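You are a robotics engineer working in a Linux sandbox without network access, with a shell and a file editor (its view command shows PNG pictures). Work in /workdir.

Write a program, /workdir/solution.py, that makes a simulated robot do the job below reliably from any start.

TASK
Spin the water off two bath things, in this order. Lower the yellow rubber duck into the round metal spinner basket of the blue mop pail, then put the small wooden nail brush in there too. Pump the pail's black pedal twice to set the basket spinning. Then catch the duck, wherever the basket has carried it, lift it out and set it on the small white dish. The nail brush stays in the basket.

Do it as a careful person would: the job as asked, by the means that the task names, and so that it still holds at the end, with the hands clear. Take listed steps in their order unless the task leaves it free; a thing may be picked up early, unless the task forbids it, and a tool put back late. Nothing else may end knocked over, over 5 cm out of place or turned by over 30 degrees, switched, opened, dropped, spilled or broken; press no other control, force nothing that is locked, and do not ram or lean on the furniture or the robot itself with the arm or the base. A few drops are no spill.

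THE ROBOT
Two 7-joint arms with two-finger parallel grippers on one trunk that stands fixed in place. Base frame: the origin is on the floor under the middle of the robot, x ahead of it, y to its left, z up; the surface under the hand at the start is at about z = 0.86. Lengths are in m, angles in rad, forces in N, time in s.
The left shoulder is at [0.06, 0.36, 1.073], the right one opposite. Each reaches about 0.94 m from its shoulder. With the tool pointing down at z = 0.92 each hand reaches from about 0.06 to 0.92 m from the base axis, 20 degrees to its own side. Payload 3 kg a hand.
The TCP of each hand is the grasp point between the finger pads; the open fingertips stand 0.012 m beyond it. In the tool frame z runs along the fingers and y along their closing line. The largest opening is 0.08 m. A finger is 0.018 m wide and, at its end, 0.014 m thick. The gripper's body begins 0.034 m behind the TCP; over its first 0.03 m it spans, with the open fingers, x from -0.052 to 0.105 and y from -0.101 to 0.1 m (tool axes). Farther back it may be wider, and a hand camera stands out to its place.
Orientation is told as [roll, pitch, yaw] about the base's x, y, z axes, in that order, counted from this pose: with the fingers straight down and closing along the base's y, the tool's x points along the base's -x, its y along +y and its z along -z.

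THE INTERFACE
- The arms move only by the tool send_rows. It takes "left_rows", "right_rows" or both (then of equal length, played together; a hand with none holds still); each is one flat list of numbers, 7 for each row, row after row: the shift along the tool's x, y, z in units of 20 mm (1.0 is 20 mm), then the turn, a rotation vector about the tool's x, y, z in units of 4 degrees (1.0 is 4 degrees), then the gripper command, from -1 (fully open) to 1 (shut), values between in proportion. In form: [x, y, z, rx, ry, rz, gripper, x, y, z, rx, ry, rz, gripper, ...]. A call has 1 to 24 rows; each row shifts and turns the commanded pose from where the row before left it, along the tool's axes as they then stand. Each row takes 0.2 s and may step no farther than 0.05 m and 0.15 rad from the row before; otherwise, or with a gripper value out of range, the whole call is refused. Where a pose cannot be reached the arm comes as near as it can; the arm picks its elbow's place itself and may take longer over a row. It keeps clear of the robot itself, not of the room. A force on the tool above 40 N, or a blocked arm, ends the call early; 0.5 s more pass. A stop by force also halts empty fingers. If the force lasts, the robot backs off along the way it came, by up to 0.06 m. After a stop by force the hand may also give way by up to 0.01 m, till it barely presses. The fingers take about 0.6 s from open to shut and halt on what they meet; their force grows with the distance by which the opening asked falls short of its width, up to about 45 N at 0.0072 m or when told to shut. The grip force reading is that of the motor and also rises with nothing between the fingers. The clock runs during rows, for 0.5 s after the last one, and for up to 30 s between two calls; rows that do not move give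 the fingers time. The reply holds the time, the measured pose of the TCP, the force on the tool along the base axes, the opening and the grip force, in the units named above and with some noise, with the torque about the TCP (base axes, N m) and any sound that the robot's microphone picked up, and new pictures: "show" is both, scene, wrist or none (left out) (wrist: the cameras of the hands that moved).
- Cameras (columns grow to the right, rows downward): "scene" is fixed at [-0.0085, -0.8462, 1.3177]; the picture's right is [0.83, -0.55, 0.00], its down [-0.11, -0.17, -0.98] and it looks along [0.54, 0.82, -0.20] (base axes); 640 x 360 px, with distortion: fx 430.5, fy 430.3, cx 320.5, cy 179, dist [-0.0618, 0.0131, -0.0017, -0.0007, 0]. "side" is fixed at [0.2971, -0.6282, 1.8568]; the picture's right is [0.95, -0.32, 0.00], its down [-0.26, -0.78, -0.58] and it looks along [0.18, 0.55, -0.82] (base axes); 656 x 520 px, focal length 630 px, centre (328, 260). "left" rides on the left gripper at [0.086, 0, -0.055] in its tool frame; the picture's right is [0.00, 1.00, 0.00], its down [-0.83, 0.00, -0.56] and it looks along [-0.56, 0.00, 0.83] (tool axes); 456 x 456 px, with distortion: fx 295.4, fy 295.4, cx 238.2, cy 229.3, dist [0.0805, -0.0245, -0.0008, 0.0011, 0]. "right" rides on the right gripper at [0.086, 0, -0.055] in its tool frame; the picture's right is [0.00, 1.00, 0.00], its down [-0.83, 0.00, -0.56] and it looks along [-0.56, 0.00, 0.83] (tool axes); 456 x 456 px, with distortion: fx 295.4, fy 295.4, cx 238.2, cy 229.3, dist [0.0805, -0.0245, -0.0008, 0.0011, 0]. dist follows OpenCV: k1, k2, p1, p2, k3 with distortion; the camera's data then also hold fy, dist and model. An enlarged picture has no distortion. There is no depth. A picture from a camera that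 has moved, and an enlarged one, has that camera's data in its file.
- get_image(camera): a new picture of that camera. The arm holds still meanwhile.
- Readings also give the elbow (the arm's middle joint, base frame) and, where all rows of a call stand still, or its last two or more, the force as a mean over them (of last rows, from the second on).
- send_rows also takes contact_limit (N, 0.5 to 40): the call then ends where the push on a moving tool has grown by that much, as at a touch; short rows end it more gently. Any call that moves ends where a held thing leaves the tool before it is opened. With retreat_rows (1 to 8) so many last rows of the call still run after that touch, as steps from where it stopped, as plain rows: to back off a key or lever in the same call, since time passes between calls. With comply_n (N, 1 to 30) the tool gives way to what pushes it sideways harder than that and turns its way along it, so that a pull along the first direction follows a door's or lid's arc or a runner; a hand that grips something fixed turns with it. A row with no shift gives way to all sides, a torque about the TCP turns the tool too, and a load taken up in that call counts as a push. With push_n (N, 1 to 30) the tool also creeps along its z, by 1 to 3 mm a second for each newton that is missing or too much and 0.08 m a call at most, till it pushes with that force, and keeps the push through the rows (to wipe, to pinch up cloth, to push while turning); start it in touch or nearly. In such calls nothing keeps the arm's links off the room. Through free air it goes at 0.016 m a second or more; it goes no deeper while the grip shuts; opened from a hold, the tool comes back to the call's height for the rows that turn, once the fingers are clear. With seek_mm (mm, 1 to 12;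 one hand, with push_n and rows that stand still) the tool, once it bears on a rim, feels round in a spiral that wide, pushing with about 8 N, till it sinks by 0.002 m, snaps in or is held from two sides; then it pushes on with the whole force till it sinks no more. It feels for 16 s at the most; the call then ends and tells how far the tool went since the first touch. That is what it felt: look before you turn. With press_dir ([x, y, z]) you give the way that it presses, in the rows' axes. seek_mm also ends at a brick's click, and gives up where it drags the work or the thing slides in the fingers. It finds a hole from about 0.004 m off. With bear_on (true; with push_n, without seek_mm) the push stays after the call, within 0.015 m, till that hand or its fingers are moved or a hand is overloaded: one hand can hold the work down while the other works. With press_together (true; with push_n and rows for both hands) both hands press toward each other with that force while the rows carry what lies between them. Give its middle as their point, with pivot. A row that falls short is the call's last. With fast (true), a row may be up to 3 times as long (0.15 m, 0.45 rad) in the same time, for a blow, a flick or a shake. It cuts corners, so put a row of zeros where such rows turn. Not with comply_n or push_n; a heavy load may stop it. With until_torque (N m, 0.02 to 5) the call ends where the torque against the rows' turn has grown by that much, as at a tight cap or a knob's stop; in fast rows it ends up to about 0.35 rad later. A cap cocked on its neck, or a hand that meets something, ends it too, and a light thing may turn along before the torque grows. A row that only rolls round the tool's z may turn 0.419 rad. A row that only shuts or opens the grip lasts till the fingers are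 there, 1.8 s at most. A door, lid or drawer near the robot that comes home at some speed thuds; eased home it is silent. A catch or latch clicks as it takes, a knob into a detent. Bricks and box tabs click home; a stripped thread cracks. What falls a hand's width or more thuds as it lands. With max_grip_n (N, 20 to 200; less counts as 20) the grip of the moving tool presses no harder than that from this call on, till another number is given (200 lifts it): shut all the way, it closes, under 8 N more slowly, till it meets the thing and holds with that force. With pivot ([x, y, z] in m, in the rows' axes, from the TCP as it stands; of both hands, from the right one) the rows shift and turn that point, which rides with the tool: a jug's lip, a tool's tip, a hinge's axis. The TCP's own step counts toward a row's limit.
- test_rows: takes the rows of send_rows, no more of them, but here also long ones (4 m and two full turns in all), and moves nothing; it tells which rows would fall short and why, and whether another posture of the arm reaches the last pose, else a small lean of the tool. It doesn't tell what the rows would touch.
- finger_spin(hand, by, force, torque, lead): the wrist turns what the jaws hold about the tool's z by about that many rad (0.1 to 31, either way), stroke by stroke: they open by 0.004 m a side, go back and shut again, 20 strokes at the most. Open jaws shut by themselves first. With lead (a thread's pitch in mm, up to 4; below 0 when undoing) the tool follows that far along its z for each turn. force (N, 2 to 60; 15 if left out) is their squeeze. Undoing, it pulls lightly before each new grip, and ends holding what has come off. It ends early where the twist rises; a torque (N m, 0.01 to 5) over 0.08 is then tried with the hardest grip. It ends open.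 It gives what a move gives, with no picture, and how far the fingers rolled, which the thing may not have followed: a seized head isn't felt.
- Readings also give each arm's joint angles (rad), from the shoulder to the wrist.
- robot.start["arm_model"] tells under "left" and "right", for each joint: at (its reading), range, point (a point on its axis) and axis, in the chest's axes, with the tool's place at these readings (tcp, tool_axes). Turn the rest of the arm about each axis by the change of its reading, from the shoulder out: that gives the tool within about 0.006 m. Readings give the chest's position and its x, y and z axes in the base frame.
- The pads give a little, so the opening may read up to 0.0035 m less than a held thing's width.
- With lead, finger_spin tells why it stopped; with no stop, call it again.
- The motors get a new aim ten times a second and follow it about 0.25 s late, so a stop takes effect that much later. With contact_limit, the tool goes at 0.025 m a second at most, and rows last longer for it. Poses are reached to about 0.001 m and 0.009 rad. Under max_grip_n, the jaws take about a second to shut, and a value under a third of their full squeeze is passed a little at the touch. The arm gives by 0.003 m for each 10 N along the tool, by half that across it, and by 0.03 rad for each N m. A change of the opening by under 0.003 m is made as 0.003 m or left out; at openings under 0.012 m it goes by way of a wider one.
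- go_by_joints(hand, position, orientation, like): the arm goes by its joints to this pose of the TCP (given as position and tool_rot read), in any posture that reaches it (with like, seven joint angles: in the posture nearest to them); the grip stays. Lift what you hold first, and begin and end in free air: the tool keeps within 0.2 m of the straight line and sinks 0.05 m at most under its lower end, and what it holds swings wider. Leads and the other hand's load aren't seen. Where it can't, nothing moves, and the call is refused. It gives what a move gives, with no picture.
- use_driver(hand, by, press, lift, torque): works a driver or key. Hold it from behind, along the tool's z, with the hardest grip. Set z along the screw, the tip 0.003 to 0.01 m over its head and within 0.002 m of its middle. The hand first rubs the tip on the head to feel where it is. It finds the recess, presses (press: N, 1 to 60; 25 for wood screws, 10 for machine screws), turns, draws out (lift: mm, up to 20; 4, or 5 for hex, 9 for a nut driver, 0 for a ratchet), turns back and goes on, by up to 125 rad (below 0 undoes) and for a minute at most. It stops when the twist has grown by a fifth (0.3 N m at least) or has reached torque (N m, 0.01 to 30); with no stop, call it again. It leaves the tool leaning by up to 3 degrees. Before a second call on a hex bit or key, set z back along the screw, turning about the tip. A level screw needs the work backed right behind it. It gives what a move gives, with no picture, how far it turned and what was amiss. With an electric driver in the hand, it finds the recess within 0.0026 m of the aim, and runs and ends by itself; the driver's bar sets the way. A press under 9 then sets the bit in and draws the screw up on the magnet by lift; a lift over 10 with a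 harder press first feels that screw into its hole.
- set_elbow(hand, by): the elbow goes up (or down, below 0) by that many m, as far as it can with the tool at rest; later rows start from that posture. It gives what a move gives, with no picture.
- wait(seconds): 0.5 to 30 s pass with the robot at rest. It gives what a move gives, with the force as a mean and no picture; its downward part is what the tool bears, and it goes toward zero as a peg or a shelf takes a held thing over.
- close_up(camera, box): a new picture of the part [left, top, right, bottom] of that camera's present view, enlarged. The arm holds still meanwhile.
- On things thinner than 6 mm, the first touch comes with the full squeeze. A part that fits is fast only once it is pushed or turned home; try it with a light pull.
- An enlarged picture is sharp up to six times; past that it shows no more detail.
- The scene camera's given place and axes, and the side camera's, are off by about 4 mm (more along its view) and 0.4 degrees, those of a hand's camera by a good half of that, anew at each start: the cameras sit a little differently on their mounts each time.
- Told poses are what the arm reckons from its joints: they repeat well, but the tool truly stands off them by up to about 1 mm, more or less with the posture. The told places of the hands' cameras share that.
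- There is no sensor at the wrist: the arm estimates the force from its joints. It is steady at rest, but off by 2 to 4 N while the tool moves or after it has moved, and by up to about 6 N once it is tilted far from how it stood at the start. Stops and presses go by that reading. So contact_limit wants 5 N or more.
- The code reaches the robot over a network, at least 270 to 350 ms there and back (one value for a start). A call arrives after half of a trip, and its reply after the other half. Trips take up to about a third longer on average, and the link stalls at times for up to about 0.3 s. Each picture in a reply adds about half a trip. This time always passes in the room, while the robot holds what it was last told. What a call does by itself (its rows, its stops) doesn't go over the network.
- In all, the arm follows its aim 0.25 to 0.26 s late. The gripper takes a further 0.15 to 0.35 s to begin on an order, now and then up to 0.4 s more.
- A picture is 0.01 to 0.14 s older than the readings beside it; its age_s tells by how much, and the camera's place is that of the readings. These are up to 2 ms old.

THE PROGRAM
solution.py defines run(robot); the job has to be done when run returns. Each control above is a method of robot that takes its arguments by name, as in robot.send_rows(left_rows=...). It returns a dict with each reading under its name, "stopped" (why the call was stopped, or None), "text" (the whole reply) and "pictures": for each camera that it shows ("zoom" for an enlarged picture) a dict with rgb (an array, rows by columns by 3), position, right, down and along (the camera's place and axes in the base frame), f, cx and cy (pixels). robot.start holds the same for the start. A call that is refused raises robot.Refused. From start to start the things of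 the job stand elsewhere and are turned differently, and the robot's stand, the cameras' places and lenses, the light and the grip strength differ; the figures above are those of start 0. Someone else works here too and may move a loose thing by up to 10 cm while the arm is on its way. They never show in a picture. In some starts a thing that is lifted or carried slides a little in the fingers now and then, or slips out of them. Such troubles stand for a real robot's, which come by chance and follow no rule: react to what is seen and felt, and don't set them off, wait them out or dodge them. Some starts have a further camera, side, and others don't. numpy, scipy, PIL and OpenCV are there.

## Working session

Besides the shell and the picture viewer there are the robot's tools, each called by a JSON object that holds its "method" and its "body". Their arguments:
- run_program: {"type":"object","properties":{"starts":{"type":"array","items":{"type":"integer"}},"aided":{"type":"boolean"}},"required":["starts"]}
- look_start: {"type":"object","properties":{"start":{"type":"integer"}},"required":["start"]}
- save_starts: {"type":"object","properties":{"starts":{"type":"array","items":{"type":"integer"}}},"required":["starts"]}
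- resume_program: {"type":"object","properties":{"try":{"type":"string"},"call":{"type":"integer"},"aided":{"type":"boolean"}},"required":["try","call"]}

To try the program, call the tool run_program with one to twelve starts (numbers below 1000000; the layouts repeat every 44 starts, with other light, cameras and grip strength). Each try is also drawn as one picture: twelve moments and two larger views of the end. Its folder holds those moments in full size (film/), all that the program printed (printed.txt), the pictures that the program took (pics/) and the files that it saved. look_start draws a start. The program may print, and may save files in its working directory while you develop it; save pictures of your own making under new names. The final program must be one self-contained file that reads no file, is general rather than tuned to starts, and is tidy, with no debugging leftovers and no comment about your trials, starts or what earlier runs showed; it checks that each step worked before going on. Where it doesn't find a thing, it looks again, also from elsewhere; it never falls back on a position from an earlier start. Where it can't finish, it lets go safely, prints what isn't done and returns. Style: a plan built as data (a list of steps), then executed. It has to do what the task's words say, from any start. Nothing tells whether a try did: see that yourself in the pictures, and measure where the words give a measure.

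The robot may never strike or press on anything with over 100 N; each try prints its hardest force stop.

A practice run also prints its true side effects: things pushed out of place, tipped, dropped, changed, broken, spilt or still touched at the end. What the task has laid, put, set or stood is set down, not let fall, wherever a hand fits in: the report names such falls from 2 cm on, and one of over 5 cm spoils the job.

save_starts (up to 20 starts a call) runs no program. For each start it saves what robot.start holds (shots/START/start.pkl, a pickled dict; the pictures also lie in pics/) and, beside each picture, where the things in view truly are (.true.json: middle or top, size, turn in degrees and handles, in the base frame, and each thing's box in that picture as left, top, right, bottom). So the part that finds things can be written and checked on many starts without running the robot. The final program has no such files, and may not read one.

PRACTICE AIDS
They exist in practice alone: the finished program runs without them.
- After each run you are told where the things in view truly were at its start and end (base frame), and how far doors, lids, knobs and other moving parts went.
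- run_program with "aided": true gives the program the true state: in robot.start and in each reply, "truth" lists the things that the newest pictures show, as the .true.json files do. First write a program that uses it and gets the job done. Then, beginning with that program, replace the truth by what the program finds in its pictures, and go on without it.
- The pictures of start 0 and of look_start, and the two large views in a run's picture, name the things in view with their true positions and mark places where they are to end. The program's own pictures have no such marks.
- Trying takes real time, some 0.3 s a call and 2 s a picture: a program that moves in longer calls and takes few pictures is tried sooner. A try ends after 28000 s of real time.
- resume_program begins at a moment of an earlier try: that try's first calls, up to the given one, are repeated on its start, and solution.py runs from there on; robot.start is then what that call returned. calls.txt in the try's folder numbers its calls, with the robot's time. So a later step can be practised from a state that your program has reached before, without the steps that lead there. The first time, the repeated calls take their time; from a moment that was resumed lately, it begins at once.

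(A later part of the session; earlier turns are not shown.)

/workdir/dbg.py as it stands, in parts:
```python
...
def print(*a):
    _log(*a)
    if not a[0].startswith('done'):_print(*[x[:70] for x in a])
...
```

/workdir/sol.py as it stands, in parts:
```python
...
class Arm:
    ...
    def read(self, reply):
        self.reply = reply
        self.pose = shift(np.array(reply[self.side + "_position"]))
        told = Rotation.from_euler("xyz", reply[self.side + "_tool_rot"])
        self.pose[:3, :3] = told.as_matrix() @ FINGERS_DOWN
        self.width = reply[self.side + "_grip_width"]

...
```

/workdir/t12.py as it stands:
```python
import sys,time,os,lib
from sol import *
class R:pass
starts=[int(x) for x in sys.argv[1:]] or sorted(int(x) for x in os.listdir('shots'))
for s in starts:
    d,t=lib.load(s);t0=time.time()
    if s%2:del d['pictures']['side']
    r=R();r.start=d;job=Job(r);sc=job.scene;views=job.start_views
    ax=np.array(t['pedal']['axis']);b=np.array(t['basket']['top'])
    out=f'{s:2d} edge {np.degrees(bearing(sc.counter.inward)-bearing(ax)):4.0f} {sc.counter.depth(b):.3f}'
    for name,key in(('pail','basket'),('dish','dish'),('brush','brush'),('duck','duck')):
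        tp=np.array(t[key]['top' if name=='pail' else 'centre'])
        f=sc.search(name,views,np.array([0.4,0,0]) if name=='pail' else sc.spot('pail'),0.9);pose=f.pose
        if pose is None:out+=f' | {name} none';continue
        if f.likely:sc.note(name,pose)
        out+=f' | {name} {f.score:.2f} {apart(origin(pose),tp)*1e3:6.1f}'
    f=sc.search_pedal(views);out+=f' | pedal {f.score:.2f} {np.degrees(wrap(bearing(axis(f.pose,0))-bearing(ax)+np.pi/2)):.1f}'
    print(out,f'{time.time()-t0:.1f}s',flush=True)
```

```bash
cd /workdir && mkdir -p /tmp/pre && cp sol_pre.py /tmp/pre/sol.py && cp t12.py t16.py t55.py lib.py /tmp/pre/ && ln -sfn /workdir/shots /tmp/pre/shots && export OMP_NUM_THREADS=1; (cd /tmp/pre; python3 t12.py 0 17 18 | sed 's/ [0-9.]*s$//' > /tmp/a.txt; python3 t55.py 3 13 29 42 >> /tmp/a.txt) & (python3 t12.py 0 17 18 | sed 's/ [0-9.]*s$//' > /tmp/b.txt; python3 t55.py 3 13 29 42 >> /tmp/b.txt); wait; cat /tmp/b.txt; diff /tmp/a.txt /tmp/b.txt && echo SAME; python3 - <<'E'
import ast,re
src=open('/workdir/sol.py').read();t=ast.parse(src)
names=set()
for n in ast.walk(t):
    if isinstance(n,(ast.FunctionDef,ast.ClassDef)):names.add(n.name)
    if isinstance(n,ast.Name) and isinstance(n.ctx,ast.Store):names.add(n.id)
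    if isinstance(n,ast.Attribute) and isinstance(n.ctx,ast.Store):names.add(n.attr)
    if isinstance(n,ast.alias):names.add(n.asname or n.name)
print('used once:',[n for n in names if len(re.findall(r'\b'+n+r'\b',src))<2])
E
```

```text
 0 edge    6 0.129 | pail 0.63    1.0 | dish 0.44    0.1 | brush 0.58    0.9 | duck 0.43    0.8 | pedal 0.32 0.0
17 edge    0 0.157 | pail 0.79    1.1 | dish 0.61    4.3 | brush 0.79    2.5 | duck 0.58    2.1 | pedal 0.36 -0.4
18 edge   -1 0.152 | pail 0.69    2.8 | dish 0.57    3.2 | brush 0.66    2.8 | duck 0.56    4.2 | pedal 0.38 0.6
 3 d [3.8 0.9/86 1.2/39 1.0/46] b [4.2 0.7/147 1.2/27 1.2/72] o [A1.8 1.2/65 1.1/25 1.2/45] [0.0 0.9/71 1.0/89 0.9/261]
13 d [A3.5 0.4/55 0.5/47 0.4/419] [1.1 0.7/321 0.8/41 1.2/66] b [3.7 0.8/35 1.1/21 1.0/63] o [1.7 1.3/66 0.8/39 0.9/121]
29 d [A2.3 0.4/175 0.2/44 0.4/239] [1.4 0.6/44 0.8/37 1.0/64] b [3.5 0.9/192 0.7/34 1.0/65] o [1.1 1.0/67 0.7/34 0.7/308]
42 d [3.6 1.1/43 1.1/41 1.0/46] b [A1.7 0.7/215 0.9/72 0.9/60] [4.5 0.7/36 1.1/28 1.2/72] o [2.7 0.9/14 0.4/63 0.4/258]
SAME
used once: []
```

```bash
cd /workdir && cp sol.py solution.py && rm -rf src_043 && cp -r src src_043 && md5sum solution.py
```

```text
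5ef86f1bdb966267656735b2ae9e1b25  solution.py
```

{"method": "run_program", "body": {"starts": [100,101,102,103,104,105,106,107,108,109,110,111]}}

```text
start 100: the program ran to its end; ended at 447 s after 112 calls; force stops 0; side effects: none; picture: runs/043_start100/film.png
truly, at the start (base frame, m): rubber duck middle [0.71, 0.228, 0.898], turned -38.0 degrees; mop spinner basket top [0.68, -0.05, 0.978], turned 1.0 degrees; nail brush middle [0.578, 0.377, 0.877], turned 108.0 degrees; mop pail pedal middle [0.68, -0.267, 0.956], turned to -0.0 degrees (shut 0.0, open 42.0); tablet dish middle [0.702, 0.411, 0.867], turned 127.0 degrees; mop spinner basket middle [0.68, -0.05, 1.001], turned to 1.3 degrees (shut 0.0, open 360.0)
truly, at the end (base frame, m): rubber duck middle [0.703, 0.411, 0.902], turned 119.0 degrees; mop spinner basket top [0.68, -0.05, 0.978], turned 42.0 degrees; nail brush middle [0.749, -0.024, 0.995], turned 112.0 degrees; mop pail pedal middle [0.681, -0.267, 0.956], turned to -0.0 degrees (shut 0.0, open 42.0); tablet dish middle [0.702, 0.411, 0.867], turned 127.0 degrees; rings box drawer middle [0.28, -0.947, 1.451], slid to 0.0 (shut 0.0, open 0.125); soaps box drawer middle [0.13, -0.947, 1.451], slid to 0.0 (shut 0.0, open 0.125); foot file middle [0.23, -1.004, 1.088], turned 180.0 degrees
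truly, parts that move: mop pail pedal turns from 0 (shut) to 42 (open) degrees: -0 at the start, -0 to 40.6 on the way, -0 at the end; mop spinner basket turns from 0 (shut) to 360 (open) degrees: 1.3 at the start, 0.9 to 4004.8 on the way, 4001.7 at the end; rings box drawer slides from 0 (shut) to 125 (open) mm: 0 at the start, 0 to 0 on the way, 0 at the end; soaps box drawer slides from 0 (shut) to 125 (open) mm: 0 at the start, 0 to 0 on the way, 0 at the end; toothbrush button slides from 0 (shut) to 4 (open) mm: -0 at the start, -0 to -0 on the way, -0 at the end; steriliser start button slides from 0 (shut) to 4 (open) mm: -0 at the start, -0 to -0 on the way, -0 at the end; steriliser lid turns from 0 (shut) to 100 (open) degrees: -0 at the start, -0 to -0 on the way, -0 at the end; mop spinner basket turns from 0 (shut) to 360 (open) degrees: 1.3 at the start, 0.8 to 4004.8 on the way, 4004.8 at the end
done: find the things
done: lower the duck into the basket
done: put the brush into the basket
done: pump the pedal twice and let the basket spin
done: set the duck on the dish
done: leave the brush in the basket
done: take the hands away

start 101: the program ran to its end; ended at 411 s after 95 calls; force stops 0; side effects: none; picture: runs/043_start101/film.png
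truly, at the start (base frame, m): rubber duck middle [0.698, 0.222, 0.898], turned -110.0 degrees; mop spinner basket top [0.58, -0.05, 0.978], turned 1.0 degrees; nail brush middle [0.528, 0.194, 0.877], turned 1.0 degrees; mop pail pedal middle [0.58, -0.267, 0.956], turned to -0.0 degrees (shut 0.0, open 42.0); tablet dish middle [0.563, 0.378, 0.867], turned 65.0 degrees; mop spinner basket middle [0.58, -0.05, 1.001], turned to 1.3 degrees (shut 0.0, open 360.0); spin mop pail middle [0.58, -0.06, 0.98], turned 0.0 degrees; toothbrush button middle [0.758, 0.25, 0.945], slid to -0.0 (shut 0.0, open 0.004); toothbrush button middle [0.758, 0.32, 0.945], slid to -0.0 (shut 0.0, open 0.004); electric toothbrush middle [0.775, 0.25, 0.966], turned -90.0 degrees; electric toothbrush middle [0.775, 0.32, 0.966], turned -90.0 degrees
truly, at the end (base frame, m): rubber duck middle [0.563, 0.381, 0.902], turned 72.0 degrees; mop spinner basket top [0.579, -0.05, 0.978], turned 69.0 degrees; nail brush middle [0.563, 0.0, 0.995], turned -90.0 degrees; mop pail pedal middle [0.581, -0.267, 0.956], turned to -0.0 degrees (shut 0.0, open 42.0); tablet dish middle [0.563, 0.378, 0.867], turned 65.0 degrees
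truly, parts that move: mop pail pedal turns from 0 (shut) to 42 (open) degrees: -0 at the start, -0 to 39.8 on the way, -0 at the end; mop spinner basket turns from 0 (shut) to 360 (open) degrees: 1.3 at the start, 1 to 1418 on the way, 1418 at the end; toothbrush button slides from 0 (shut) to 4 (open) mm: -0 at the start, -0 to -0 on the way, -0 at the end; brush washer switch slides from 0 (shut) to 14 (open) mm: 0 at the start, 0 to 0 on the way, 0 at the end; steriliser start button slides from 0 (shut) to 4 (open) mm: -0 at the start, -0 to -0 on the way, -0 at the end; charger contact bridge turns from 0 (shut) to 115 (open) degrees: 115 at the start, 115 to 115 on the way, 115 at the end; nail polish drawer slides from 0 (shut) to 370 (open) mm: 0 at the start, 0 to 0 on the way, 0 at the end; battery drawer slides from 0 (shut) to 370 (open) mm: 0 at the start, 0 to 0 on the way, 0 at the end
done: find the things
done: lower the duck into the basket
done: put the brush into the basket
done: pump the pedal twice and let the basket spin
done: set the duck on the dish
done: leave the brush in the basket
done: take the hands away

start 102: the program ran to its end; ended at 367 s after 89 calls; force stops 0; side effects: none; picture: runs/043_start102/film.png
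truly, at the start (base frame, m): rubber duck middle [0.542, 0.062, 0.898], turned 96.0 degrees; mop spinner basket top [0.48, -0.15, 0.978], turned 1.0 degrees; nail brush middle [0.375, 0.119, 0.877], turned -76.0 degrees; mop pail pedal middle [0.48, -0.367, 0.956], turned to -0.0 degrees (shut 0.0, open 42.0); tablet dish middle [0.414, 0.369, 0.867], turned -10.0 degrees; mop spinner basket middle [0.48, -0.15, 1.001], turned to 1.3 degrees (shut 0.0, open 360.0); spin mop pail middle [0.48, -0.16, 0.98], turned 0.0 degrees
truly, at the end (base frame, m): rubber duck middle [0.415, 0.366, 0.902], turned -76.0 degrees; mop spinner basket top [0.479, -0.15, 0.978], turned -25.0 degrees; nail brush middle [0.537, -0.106, 0.995], turned -56.0 degrees; mop pail pedal middle [0.481, -0.367, 0.956], turned to -0.0 degrees (shut 0.0, open 42.0); tablet dish middle [0.414, 0.369, 0.867], turned -10.0 degrees; cleaning tablet middle [0.43, 0.59, 0.863], turned -90.0 degrees; small jug middle [0.498, -0.793, 0.908], turned -150.0 degrees
truly, parts that move: mop pail pedal turns from 0 (shut) to 42 (open) degrees: -0 at the start, -0 to 40.9 on the way, -0 at the end; mop spinner basket turns from 0 (shut) to 360 (open) degrees: 1.3 at the start, 1.1 to 1478.4 on the way, 1478.4 at the end; brush washer switch slides from 0 (shut) to 14 (open) mm: 0 at the start, 0 to 0 on the way, 0 at the end; toothbrush button slides from 0 (shut) to 4 (open) mm: -0 at the start, -0 to -0 on the way, -0 at the end; steriliser start button slides from 0 (shut) to 4 (open) mm: -0 at the start, -0 to -0 on the way, -0 at the end; battery drawer slides from 0 (shut) to 370 (open) mm: 0 at the start, 0 to 0 on the way, 0 at the end; brush washer disc turns from 0 (shut) to 360 (open) degrees: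 -0 at the start, -0 to -0 on the way, -0 at the end; nail lamp button slides from 0 (shut) to 4 (open) mm: -0 at the start, -0 to -0 on the way, -0 at the end
done: find the things
done: lower the duck into the basket
done: put the brush into the basket
done: pump the pedal twice and let the basket spin
done: set the duck on the dish
done: leave the brush in the basket
done: take the hands away

start 103: the program ran to its end; ended at 444 s after 112 calls; force stops 0; side effects: none; picture: runs/043_start103/film.png
truly, at the start (base frame, m): rubber duck middle [0.651, 0.214, 0.898], turned 102.0 degrees; mop spinner basket top [0.73, -0.1, 0.978], turned 1.0 degrees; nail brush middle [0.686, 0.093, 0.877], turned 31.0 degrees; mop pail pedal middle [0.73, -0.317, 0.956], turned to -0.0 degrees (shut 0.0, open 42.0); tablet dish middle [0.691, 0.411, 0.867], turned -72.0 degrees; mop spinner basket middle [0.73, -0.1, 1.001], turned to 1.3 degrees (shut 0.0, open 360.0)
truly, at the end (base frame, m): rubber duck middle [0.69, 0.41, 0.902], turned 14.0 degrees; mop spinner basket top [0.729, -0.1, 0.978], turned 8.0 degrees; nail brush middle [0.77, -0.133, 0.995], turned 133.0 degrees; mop pail pedal middle [0.732, -0.317, 0.956], turned to -0.0 degrees (shut 0.0, open 42.0); tablet dish middle [0.691, 0.411, 0.867], turned -72.0 degrees
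truly, parts that move: mop pail pedal turns from 0 (shut) to 42 (open) degrees: -0 at the start, -0 to 42 on the way, -0 at the end; mop spinner basket turns from 0 (shut) to 360 (open) degrees: 1.3 at the start, -2.1 to 1543.8 on the way, 1543.8 at the end; toothbrush button slides from 0 (shut) to 4 (open) mm: -0 at the start, -0 to -0 on the way, -0 at the end; brush washer switch slides from 0 (shut) to 14 (open) mm: 0 at the start, 0 to 0 on the way, 0 at the end; steriliser start button slides from 0 (shut) to 4 (open) mm: -0 at the start, -0 to -0 on the way, -0 at the end; nail polish drawer slides from 0 (shut) to 370 (open) mm: 0 at the start, 0 to 0 on the way, 0 at the end; battery drawer slides from 0 (shut) to 370 (open) mm: 0 at the start, 0 to 0 on the way, 0 at the end; brush washer disc turns from 0 (shut) to 360 (open) degrees: -0 at the start, -0 to -0 on the way, -0 at the end
done: find the things
done: lower the duck into the basket
put the brush into the basket: the hand met something on its way down; trying again
done: put the brush into the basket
done: pump the pedal twice and let the basket spin
done: set the duck on the dish
done: leave the brush in the basket
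done: take the hands away

start 104: the program ran to its end; ended at 340 s after 72 calls; force stops 0; side effects: none; picture: runs/043_start104/film.png
truly, at the start (base frame, m): rubber duck middle [0.459, 0.214, 0.898], turned 120.0 degrees; mop spinner basket top [0.43, -0.1, 0.978], turned 1.0 degrees; nail brush middle [0.403, 0.104, 0.877], turned 148.0 degrees; mop pail pedal middle [0.43, -0.317, 0.956], turned to -0.0 degrees (shut 0.0, open 42.0); tablet dish middle [0.477, 0.434, 0.867], turned 74.0 degrees; mop spinner basket middle [0.43, -0.1, 1.001], turned to 1.3 degrees (shut 0.0, open 360.0); toothbrush button middle [0.608, 0.27, 0.945], slid to -0.0 (shut 0.0, open 0.004); toothbrush button middle [0.608, 0.2, 0.945], slid to -0.0 (shut 0.0, open 0.004); electric toothbrush middle [0.625, 0.27, 0.966], turned -90.0 degrees; electric toothbrush middle [0.625, 0.2, 0.966], turned -90.0 degrees; eye drops bottle middle [0.966, 0.271, 1.312], turned -64.0 degrees; spin mop pail middle [0.43, -0.11, 0.98], turned 0.0 degrees; steriliser start button middle [0.716, 0.375, 0.923], slid to -0.0 (shut 0.0, open 0.004)
truly, at the end (base frame, m): rubber duck middle [0.389, -0.082, 1.016], turned -36.0 degrees; nail brush middle [0.403, 0.104, 0.877], turned 148.0 degrees; mop pail pedal middle [0.43, -0.317, 0.956], turned to -0.0 degrees (shut 0.0, open 42.0); tablet dish middle [0.477, 0.434, 0.867], turned 74.0 degrees; cleaning tablet middle [0.38, 0.64, 0.863], turned -90.0 degrees; small jug middle [0.448, -0.743, 0.908], turned -150.0 degrees; cleaning tablet middle [0.38, 0.7, 0.863], turned -90.0 degrees; monday lid middle [0.415, -0.812, 0.88], turned to -0.0 degrees (shut 0.0, open 110.0); water jug middle [0.455, 0.87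, 0.93], turned 180.0 degrees
truly, parts that move: mop pail pedal turns from 0 (shut) to 42 (open) degrees: -0 at the start, -0 to -0 on the way, -0 at the end; mop spinner basket turns from 0 (shut) to 360 (open) degrees: 1.3 at the start, 0.6 to 1.6 on the way, 0.6 at the end; toothbrush button slides from 0 (shut) to 4 (open) mm: -0 at the start, -0 to -0 on the way, -0 at the end; steriliser start button slides from 0 (shut) to 4 (open) mm: -0 at the start, -0 to -0 on the way, -0 at the end; monday lid turns from 0 (shut) to 110 (open) degrees: -0 at the start, -0 to -0 on the way, -0 at the end; tuesday lid turns from 0 (shut) to 110 (open) degrees: -0 at the start, -0 to -0 on the way, -0 at the end; brush washer switch slides from 0 (shut) to 14 (open) mm: 0 at the start, 0 to 0 on the way, 0 at the end; steriliser lid turns from 0 (shut) to 100 (open) degrees: -0 at the start, -0 to -0 on the way, -0 at the end
done: find the things
done: lower the duck into the basket
put the brush into the basket: no safe grip on the brush was found; trying again
put the brush into the basket: no safe grip on the brush was found; trying again
put the brush into the basket: no safe grip on the brush was found; trying again
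put the brush into the basket: no safe grip on the brush was found; trying again
put the brush into the basket: no safe grip on the brush was found; trying again
put the brush into the basket: no safe grip on the brush was found; trying again
put the brush into the basket: no safe grip on the brush was found; trying again
put the brush into the basket: no safe grip on the brush was found; trying again
put the brush into the basket: no safe grip on the brush was found; trying again
put the brush into the basket: no safe grip on the brush was found; trying again
put the brush into the basket: no safe grip on the brush was found; trying again
put the brush into the basket: no safe grip on the brush was found; trying again
stopped: too many attempts went wrong
not done: put the brush into the basket
not done: pump the pedal twice and let the basket spin
not done: set the duck on the dish
not done: leave the brush in the basket

start 105: the program ran to its end; ended at 387 s after 93 calls; force stops 0; side effects: none; picture: runs/043_start105/film.png
truly, at the start (base frame, m): rubber duck middle [0.496, 0.663, 0.898], turned -140.0 degrees; mop spinner basket top [0.587, 0.445, 0.978], turned 46.0 degrees; nail brush middle [0.294, 0.656, 0.877], turned 83.0 degrees; mop pail pedal middle [0.74, 0.292, 0.956], turned to -0.0 degrees (shut 0.0, open 42.0); tablet dish middle [0.185, 0.764, 0.867], turned -91.0 degrees; mop spinner basket middle [0.587, 0.445, 1.001], turned to 1.3 degrees (shut 0.0, open 360.0); spin mop pail middle [0.594, 0.439, 0.98], turned 45.0 degrees; toothbrush button middle [0.5, 0.783, 0.945], slid to -0.0 (shut 0.0, open 0.004); electric toothbrush middle [0.513, 0.795, 0.966], turned -45.0 degrees
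truly, at the end (base frame, m): rubber duck middle [0.185, 0.765, 0.902], turned 1.0 degrees; mop spinner basket top [0.587, 0.445, 0.978], turned -3.0 degrees; nail brush middle [0.593, 0.376, 0.995], turned 4.0 degrees; mop pail pedal middle [0.74, 0.292, 0.956], turned to -0.0 degrees (shut 0.0, open 42.0); tablet dish middle [0.185, 0.764, 0.867], turned -91.0 degrees; mop spinner basket middle [0.587, 0.445, 1.001], turned to 3912.3 degrees (shut 0.0, open 360.0); electric toothbrush middle [0.513, 0.795, 0.966], turned -45.0 degrees; wax disc middle [0.177, -0.714, 0.866], turned -45.0 degrees; electric toothbrush middle [0.463, 0.845, 0.966], turned -45.0 degrees; shampoo bottle middle [0.445, -0.945, 1.507], turned 132.0 degrees; wax warmer lid middle [0.268, -0.947, 0.969], turned to -0.0 degrees (shut 0.0, open 100.0); wax warmer dial middle [0.22, -0.86, 0.898], turned to 0.0 degrees (shut 0.0, open 140.0); wax disc middle [0.131, -0.76, 0.866], turned -45.0 degrees
truly, parts that move: mop pail pedal turns from 0 (shut) to 42 (open) degrees: -0 at the start, -0 to 39.8 on the way, -0 at the end; mop spinner basket turns from 0 (shut) to 360 (open) degrees: 1.3 at the start, -3.2 to 3917.8 on the way, 3912.3 at the end; toothbrush button slides from 0 (shut) to 4 (open) mm: -0 at the start, -0 to -0 on the way, -0 at the end; wax warmer lid turns from 0 (shut) to 100 (open) degrees: -0 at the start, -0 to -0 on the way, -0 at the end; wax warmer dial turns from 0 (shut) to 140 (open) degrees: 0 at the start, 0 to 0 on the way, 0 at the end; brush washer switch slides from 0 (shut) to 14 (open) mm: 0 at the start, 0 to 0 on the way, 0 at the end; brush washer disc turns from 0 (shut) to 360 (open) degrees: -0 at the start, -0 to -0 on the way, -0 at the end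; charger contact bridge turns from 0 (shut) to 115 (open) degrees: 115 at the start, 115 to 115 on the way, 115 at the end
done: find the things
done: lower the duck into the basket
done: put the brush into the basket
done: pump the pedal twice and let the basket spin
done: set the duck on the dish
done: leave the brush in the basket
done: take the hands away

start 106: the program ran to its end; ended at 392 s after 98 calls; force stops 0; side effects: none; picture: runs/043_start106/film.png
truly, at the start (base frame, m): rubber duck middle [0.721, -0.419, 0.898], turned -73.0 degrees; mop spinner basket top [0.445, -0.587, 0.978], turned -44.0 degrees; nail brush middle [0.598, -0.372, 0.877], turned 160.0 degrees; mop pail pedal middle [0.292, -0.74, 0.956], turned to -0.0 degrees (shut 0.0, open 42.0); tablet dish middle [0.771, -0.216, 0.867], turned 43.0 degrees; mop spinner basket middle [0.445, -0.587, 1.001], turned to 1.3 degrees (shut 0.0, open 360.0)
truly, at the end (base frame, m): rubber duck middle [0.771, -0.216, 0.902], turned -57.0 degrees; mop spinner basket top [0.445, -0.587, 0.978], turned -16.0 degrees; nail brush middle [0.519, -0.583, 0.995], turned 91.0 degrees; mop pail pedal middle [0.292, -0.741, 0.956], turned to -0.0 degrees (shut 0.0, open 42.0); tablet dish middle [0.771, -0.216, 0.867], turned 43.0 degrees; mop spinner basket middle [0.445, -0.587, 1.001], turned to 3988.5 degrees (shut 0.0, open 360.0); spin mop pail middle [0.438, -0.594, 0.98], turned -45.0 degrees
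truly, parts that move: mop pail pedal turns from 0 (shut) to 42 (open) degrees: -0 at the start, -0 to 41.4 on the way, -0 at the end; mop spinner basket turns from 0 (shut) to 360 (open) degrees: 1.3 at the start, 1.3 to 3989.4 on the way, 3988.5 at the end; brush washer switch slides from 0 (shut) to 14 (open) mm: 0 at the start, 0 to 0 on the way, 0 at the end; toothbrush button slides from 0 (shut) to 4 (open) mm: -0 at the start, -0 to -0 on the way, -0 at the end; polish mixer cup turns from 0 (shut) to 360 (open) degrees: -0 at the start, -0 to -0 on the way, -0 at the end; steriliser start button slides from 0 (shut) to 4 (open) mm: -0 at the start, -0 to -0 on the way, -0 at the end; charger contact bridge turns from 0 (shut) to 115 (open) degrees: 115 at the start, 115 to 115 on the way, 115 at the end; nail polish drawer slides from 0 (shut) to 370 (open) mm: 0 at the start, 0 to 0 on the way, 0 at the end
done: find the things
lower the duck into the basket: the duck slipped out of the fingers; trying again
done: lower the duck into the basket
done: put the brush into the basket
done: pump the pedal twice and let the basket spin
done: set the duck on the dish
done: leave the brush in the basket
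done: take the hands away

start 107: the program ran to its end; ended at 592 s after 143 calls; force stops 0; side effects: none; picture: runs/043_start107/film.png
truly, at the start (base frame, m): rubber duck middle [0.639, 0.01, 0.898], turned -157.0 degrees; mop spinner basket top [0.63, -0.2, 0.978], turned 1.0 degrees; nail brush middle [0.689, 0.294, 0.877], turned -70.0 degrees; mop pail pedal middle [0.63, -0.417, 0.956], turned to -0.0 degrees (shut 0.0, open 42.0); tablet dish middle [0.72, 0.147, 0.867], turned -98.0 degrees; mop spinner basket middle [0.63, -0.2, 1.001], turned to 1.3 degrees (shut 0.0, open 360.0); spin mop pail middle [0.63, -0.21, 0.98], turned 0.0 degrees
truly, at the end (base frame, m): rubber duck middle [0.721, 0.148, 0.902], turned -147.0 degrees; mop spinner basket top [0.629, -0.2, 0.978], turned 72.0 degrees; nail brush middle [0.688, -0.245, 0.995], turned -124.0 degrees; mop pail pedal middle [0.631, -0.417, 0.956], turned to -0.0 degrees (shut 0.0, open 42.0); tablet dish middle [0.72, 0.147, 0.867], turned -98.0 degrees
truly, parts that move: mop pail pedal turns from 0 (shut) to 42 (open) degrees: -0 at the start, -0 to 39.9 on the way, -0 at the end; mop spinner basket turns from 0 (shut) to 360 (open) degrees: 1.3 at the start, -0.2 to 1464.8 on the way, 1464.8 at the end; toothbrush button slides from 0 (shut) to 4 (open) mm: -0 at the start, -0 to -0 on the way, -0 at the end; brush washer switch slides from 0 (shut) to 14 (open) mm: 0 at the start, 0 to 0 on the way, 0 at the end; steriliser start button slides from 0 (shut) to 4 (open) mm: -0 at the start, -0 to -0 on the way, -0 at the end; steriliser lid turns from 0 (shut) to 100 (open) degrees: -0 at the start, -0 to -0 on the way, -0 at the end; charger contact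 bridge turns from 0 (shut) to 115 (open) degrees: 115 at the start, 115 to 115 on the way, 115 at the end; brush washer disc turns from 0 (shut) to 360 (open) degrees: -0 at the start, -0 to -0 on the way, -0 at the end
done: find the things
lower the duck into the basket: the duck is no longer where it was; trying again
done: lower the duck into the basket
done: put the brush into the basket
done: pump the pedal twice and let the basket spin
done: set the duck on the dish
done: leave the brush in the basket
done: take the hands away

start 108: the program ran to its end; ended at 416 s after 99 calls; force stops 0; side effects: none; picture: runs/043_start108/film.png
truly, at the start (base frame, m): rubber duck middle [0.737, 0.179, 0.898], turned 149.0 degrees; mop spinner basket top [0.68, -0.05, 0.978], turned 1.0 degrees; nail brush middle [0.614, 0.193, 0.877], turned 65.0 degrees; mop pail pedal middle [0.68, -0.267, 0.956], turned to -0.0 degrees (shut 0.0, open 42.0); tablet dish middle [0.646, 0.599, 0.867], turned -45.0 degrees
truly, at the end (base frame, m): rubber duck middle [0.647, 0.599, 0.902], turned -166.0 degrees; mop spinner basket top [0.68, -0.05, 0.978], turned -23.0 degrees; nail brush middle [0.73, -0.059, 0.995], turned -178.0 degrees; mop pail pedal middle [0.681, -0.267, 0.956], turned to -0.0 degrees (shut 0.0, open 42.0); tablet dish middle [0.646, 0.599, 0.867], turned -45.0 degrees; foot file middle [0.23, -1.004, 1.088], turned 180.0 degrees
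truly, parts that move: mop pail pedal turns from 0 (shut) to 42 (open) degrees: -0 at the start, -0 to 41.4 on the way, -0 at the end; mop spinner basket turns from 0 (shut) to 360 (open) degrees: 1.3 at the start, -2.8 to 3940.1 on the way, 3936.4 at the end; toothbrush button slides from 0 (shut) to 4 (open) mm: -0 at the start, -0 to -0 on the way, -0 at the end; steriliser start button slides from 0 (shut) to 4 (open) mm: -0 at the start, -0 to -0 on the way, -0 at the end; charger contact bridge turns from 0 (shut) to 115 (open) degrees: 115 at the start, 115 to 115 on the way, 115 at the end; nail polish drawer slides from 0 (shut) to 370 (open) mm: 0 at the start, 0 to 0 on the way, 0 at the end; brush washer disc turns from 0 (shut) to 360 (open) degrees: -0 at the start, -0 to -0 on the way, -0 at the end; polish mixer cup turns from 0 (shut) to 360 (open) degrees: -0 at the start, -0 to -0 on the way, -0 at the end
done: find the things
done: lower the duck into the basket
done: put the brush into the basket
done: pump the pedal twice and let the basket spin
done: set the duck on the dish
done: leave the brush in the basket
done: take the hands away

start 109: the program ran to its end; ended at 386 s after 91 calls; force stops 0; side effects: none; picture: runs/043_start109/film.png
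truly, at the start (base frame, m): rubber duck middle [0.433, 0.313, 0.898], turned -9.0 degrees; mop spinner basket top [0.43, -0.1, 0.978], turned 1.0 degrees; nail brush middle [0.361, 0.131, 0.877], turned -86.0 degrees; mop pail pedal middle [0.43, -0.317, 0.956], turned to -0.0 degrees (shut 0.0, open 42.0); tablet dish middle [0.469, 0.453, 0.867], turned 155.0 degrees; mop spinner basket middle [0.43, -0.1, 1.001], turned to 1.3 degrees (shut 0.0, open 360.0); spin mop pail middle [0.43, -0.11, 0.98], turned 0.0 degrees; toothbrush button middle [0.608, 0.2, 0.945], slid to -0.0 (shut 0.0, open 0.004); toothbrush button middle [0.608, 0.27, 0.945], slid to -0.0 (shut 0.0, open 0.004); powder brush middle [0.6, -0.079, 0.875], turned -90.0 degrees; gel polish middle [0.62, -0.24, 0.895], turned -90.0 degrees; lipstick middle [0.954, -0.132, 1.305], turned -96.0 degrees
truly, at the end (base frame, m): rubber duck middle [0.471, 0.453, 0.902], turned 92.0 degrees; mop spinner basket top [0.429, -0.101, 0.978], turned 49.0 degrees; nail brush middle [0.432, -0.154, 0.995], turned -99.0 degrees; mop pail pedal middle [0.431, -0.317, 0.956], turned to -0.0 degrees (shut 0.0, open 42.0); tablet dish middle [0.469, 0.453, 0.867], turned 155.0 degrees; cleaning tablet middle [0.38, 0.64, 0.863], turned -90.0 degrees; small jug middle [0.448, -0.743, 0.908], turned -150.0 degrees; cleaning tablet middle [0.38, 0.7, 0.863], turned -90.0 degrees; monday lid middle [0.415, -0.812, 0.88], turned to -0.0 degrees (shut 0.0, open 110.0); water jug middle [0.455, 0.87, 0.93], turned 180.0 degrees
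truly, parts that move: mop pail pedal turns from 0 (shut) to 42 (open) degrees: -0 at the start, -0 to 40.1 on the way, -0 at the end; mop spinner basket turns from 0 (shut) to 360 (open) degrees: 1.3 at the start, 0.5 to 1410.9 on the way, 1410.9 at the end; toothbrush button slides from 0 (shut) to 4 (open) mm: -0 at the start, -0 to -0 on the way, -0 at the end; brush washer switch slides from 0 (shut) to 14 (open) mm: 0 at the start, 0 to 0 on the way, 0 at the end; monday lid turns from 0 (shut) to 110 (open) degrees: -0 at the start, -0 to -0 on the way, -0 at the end; steriliser start button slides from 0 (shut) to 4 (open) mm: -0 at the start, -0 to -0 on the way, -0 at the end; steriliser lid turns from 0 (shut) to 100 (open) degrees: -0 at the start, -0 to -0 on the way, -0 at the end; nail polish drawer slides from 0 (shut) to 370 (open) mm: 0 at the start, 0 to 0 on the way, 0 at the end
done: find the things
done: lower the duck into the basket
done: put the brush into the basket
done: pump the pedal twice and let the basket spin
done: set the duck on the dish
done: leave the brush in the basket
done: take the hands away

start 110: the program ran to its end; ended at 369 s after 89 calls; force stops 0; side effects: none; picture: runs/043_start110/film.png
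truly, at the start (base frame, m): rubber duck middle [0.552, 0.052, 0.898], turned 84.0 degrees; mop spinner basket top [0.48, -0.15, 0.978], turned 1.0 degrees; nail brush middle [0.378, 0.29, 0.877], turned -88.0 degrees; mop pail pedal middle [0.48, -0.367, 0.956], turned to -0.0 degrees (shut 0.0, open 42.0); tablet dish middle [0.497, 0.331, 0.867], turned -73.0 degrees; toothbrush button middle [0.658, 0.22, 0.945], slid to -0.0 (shut 0.0, open 0.004); toothbrush button middle [0.658, 0.15, 0.945], slid to -0.0 (shut 0.0, open 0.004); electric toothbrush middle [0.675, 0.22, 0.966], turned -90.0 degrees; electric toothbrush middle [0.675, 0.15, 0.966], turned -90.0 degrees; mop spinner basket middle [0.48, -0.15, 1.001], turned to 1.3 degrees (shut 0.0, open 360.0); steriliser start button middle [0.766, 0.325, 0.923], slid to -0.0 (shut 0.0, open 0.004); retainer cup middle [0.67, 0.33, 0.888], turned -90.0 degrees
truly, at the end (base frame, m): rubber duck middle [0.499, 0.33, 0.902], turned 76.0 degrees; mop spinner basket top [0.48, -0.15, 0.978], turned 4.0 degrees; nail brush middle [0.547, -0.116, 0.995], turned -62.0 degrees; mop pail pedal middle [0.481, -0.367, 0.956], turned to -0.0 degrees (shut 0.0, open 42.0); tablet dish middle [0.497, 0.331, 0.867], turned -73.0 degrees; cleaning tablet middle [0.43, 0.59, 0.863], turned -90.0 degrees; cleaning tablet middle [0.43, 0.65, 0.863], turned -90.0 degrees; small jug middle [0.498, -0.793, 0.908], turned -150.0 degrees; water jug middle [0.505, 0.82, 0.93], turned 180.0 degrees
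truly, parts that move: mop pail pedal turns from 0 (shut) to 42 (open) degrees: -0 at the start, -0 to 41.2 on the way, -0 at the end; toothbrush button slides from 0 (shut) to 4 (open) mm: -0 at the start, -0 to -0 on the way, -0 at the end; mop spinner basket turns from 0 (shut) to 360 (open) degrees: 1.3 at the start, 1.3 to 3964 on the way, 3963.2 at the end; steriliser start button slides from 0 (shut) to 4 (open) mm: -0 at the start, -0 to -0 on the way, -0 at the end; brush washer switch slides from 0 (shut) to 14 (open) mm: 0 at the start, 0 to 0 on the way, 0 at the end; charger contact bridge turns from 0 (shut) to 115 (open) degrees: 115 at the start, 115 to 115 on the way, 115 at the end; nail polish drawer slides from 0 (shut) to 370 (open) mm: 0 at the start, 0 to 0 on the way, 0 at the end; battery drawer slides from 0 (shut) to 370 (open) mm: 0 at the start, 0 to 0 on the way, 0 at the end
done: find the things
done: lower the duck into the basket
done: put the brush into the basket
done: pump the pedal twice and let the basket spin
done: set the duck on the dish
done: leave the brush in the basket
done: take the hands away

start 111: the program ran to its end; ended at 580 s after 137 calls; force stops 0; side effects: none; picture: runs/043_start111/film.png
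truly, at the start (base frame, m): rubber duck middle [0.883, 0.268, 0.898], turned -53.0 degrees; mop spinner basket top [0.78, -0.05, 0.978], turned 1.0 degrees; nail brush middle [0.712, 0.179, 0.877], turned 159.0 degrees; mop pail pedal middle [0.78, -0.267, 0.956], turned to -0.0 degrees (shut 0.0, open 42.0); tablet dish middle [0.708, 0.364, 0.867], turned 107.0 degrees
truly, at the end (base frame, m): rubber duck middle [0.708, 0.363, 0.902], turned -153.0 degrees; mop spinner basket top [0.78, -0.05, 0.978], turned -167.0 degrees; nail brush middle [0.745, 0.013, 0.995], turned 27.0 degrees; mop pail pedal middle [0.78, -0.267, 0.956], turned to -0.0 degrees (shut 0.0, open 42.0); tablet dish middle [0.708, 0.364, 0.867], turned 107.0 degrees; foot file middle [0.33, -1.004, 1.088], turned 180.0 degrees
truly, parts that move: mop pail pedal turns from 0 (shut) to 42 (open) degrees: -0 at the start, -0 to 41.2 on the way, -0 at the end; rings box drawer slides from 0 (shut) to 125 (open) mm: 0 at the start, 0 to 0 on the way, 0 at the end; soaps box drawer slides from 0 (shut) to 125 (open) mm: 0 at the start, 0 to 0 on the way, 0 at the end; mop spinner basket turns from 0 (shut) to 360 (open) degrees: 1.3 at the start, 1.3 to 4153.9 on the way, 4153.2 at the end; polish mixer cup turns from 0 (shut) to 360 (open) degrees: -0 at the start, -0 to -0 on the way, -0 at the end; nail lamp button slides from 0 (shut) to 4 (open) mm: -0 at the start, -0 to -0 on the way, -0 at the end; toothbrush button slides from 0 (shut) to 4 (open) mm: -0 at the start, -0 to -0 on the way, -0 at the end; steriliser start button slides from 0 (shut) to 4 (open) mm: -0 at the start, -0 to -0 on the way, -0 at the end
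done: find the things
lower the duck into the basket: the duck is no longer where it was; trying again
done: lower the duck into the basket
done: put the brush into the basket
done: pump the pedal twice and let the basket spin
done: set the duck on the dish
done: leave the brush in the basket
done: take the hands away
```

```bash
cd /workdir && md5sum solution.py sol.py && wc -l src/*.py && ls runs | tail -20 && cat runs/043_start104/printed.txt
```

```text
5ef86f1bdb966267656735b2ae9e1b25  solution.py
5ef86f1bdb966267656735b2ae9e1b25  sol.py
  150 src/a_geometry.py
  140 src/b_shapes.py
  187 src/c_views.py
  268 src/d_scene.py
  203 src/e_arm.py
  428 src/f_planner.py
  402 src/g_job.py
 1778 total
040_start24
041_start1
042_start17
042_start21
042_start29
042_start35
042_start86
042_start9
043_start100
043_start101
043_start102
043_start103
043_start104
043_start105
043_start106
043_start107
043_start108
043_start109
043_start110
043_start111
done: find the things
done: lower the duck into the basket
put the brush into the basket: no safe grip on the brush was found; trying again
put the brush into the basket: no safe grip on the brush was found; trying again
put the brush into the basket: no safe grip on the brush was found; trying again
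put the brush into the basket: no safe grip on the brush was found; trying again
put the brush into the basket: no safe grip on the brush was found; trying again
put the brush into the basket: no safe grip on the brush was found; trying again
put the brush into the basket: no safe grip on the brush was found; trying again
put the brush into the basket: no safe grip on the brush was found; trying again
put the brush into the basket: no safe grip on the brush was found; trying again
put the brush into the basket: no safe grip on the brush was found; trying again
put the brush into the basket: no safe grip on the brush was found; trying again
put the brush into the basket: no safe grip on the brush was found; trying again
stopped: too many attempts went wrong
not done: put the brush into the basket
not done: pump the pedal twice and let the basket spin
not done: set the duck on the dish
not done: leave the brush in the basket
```

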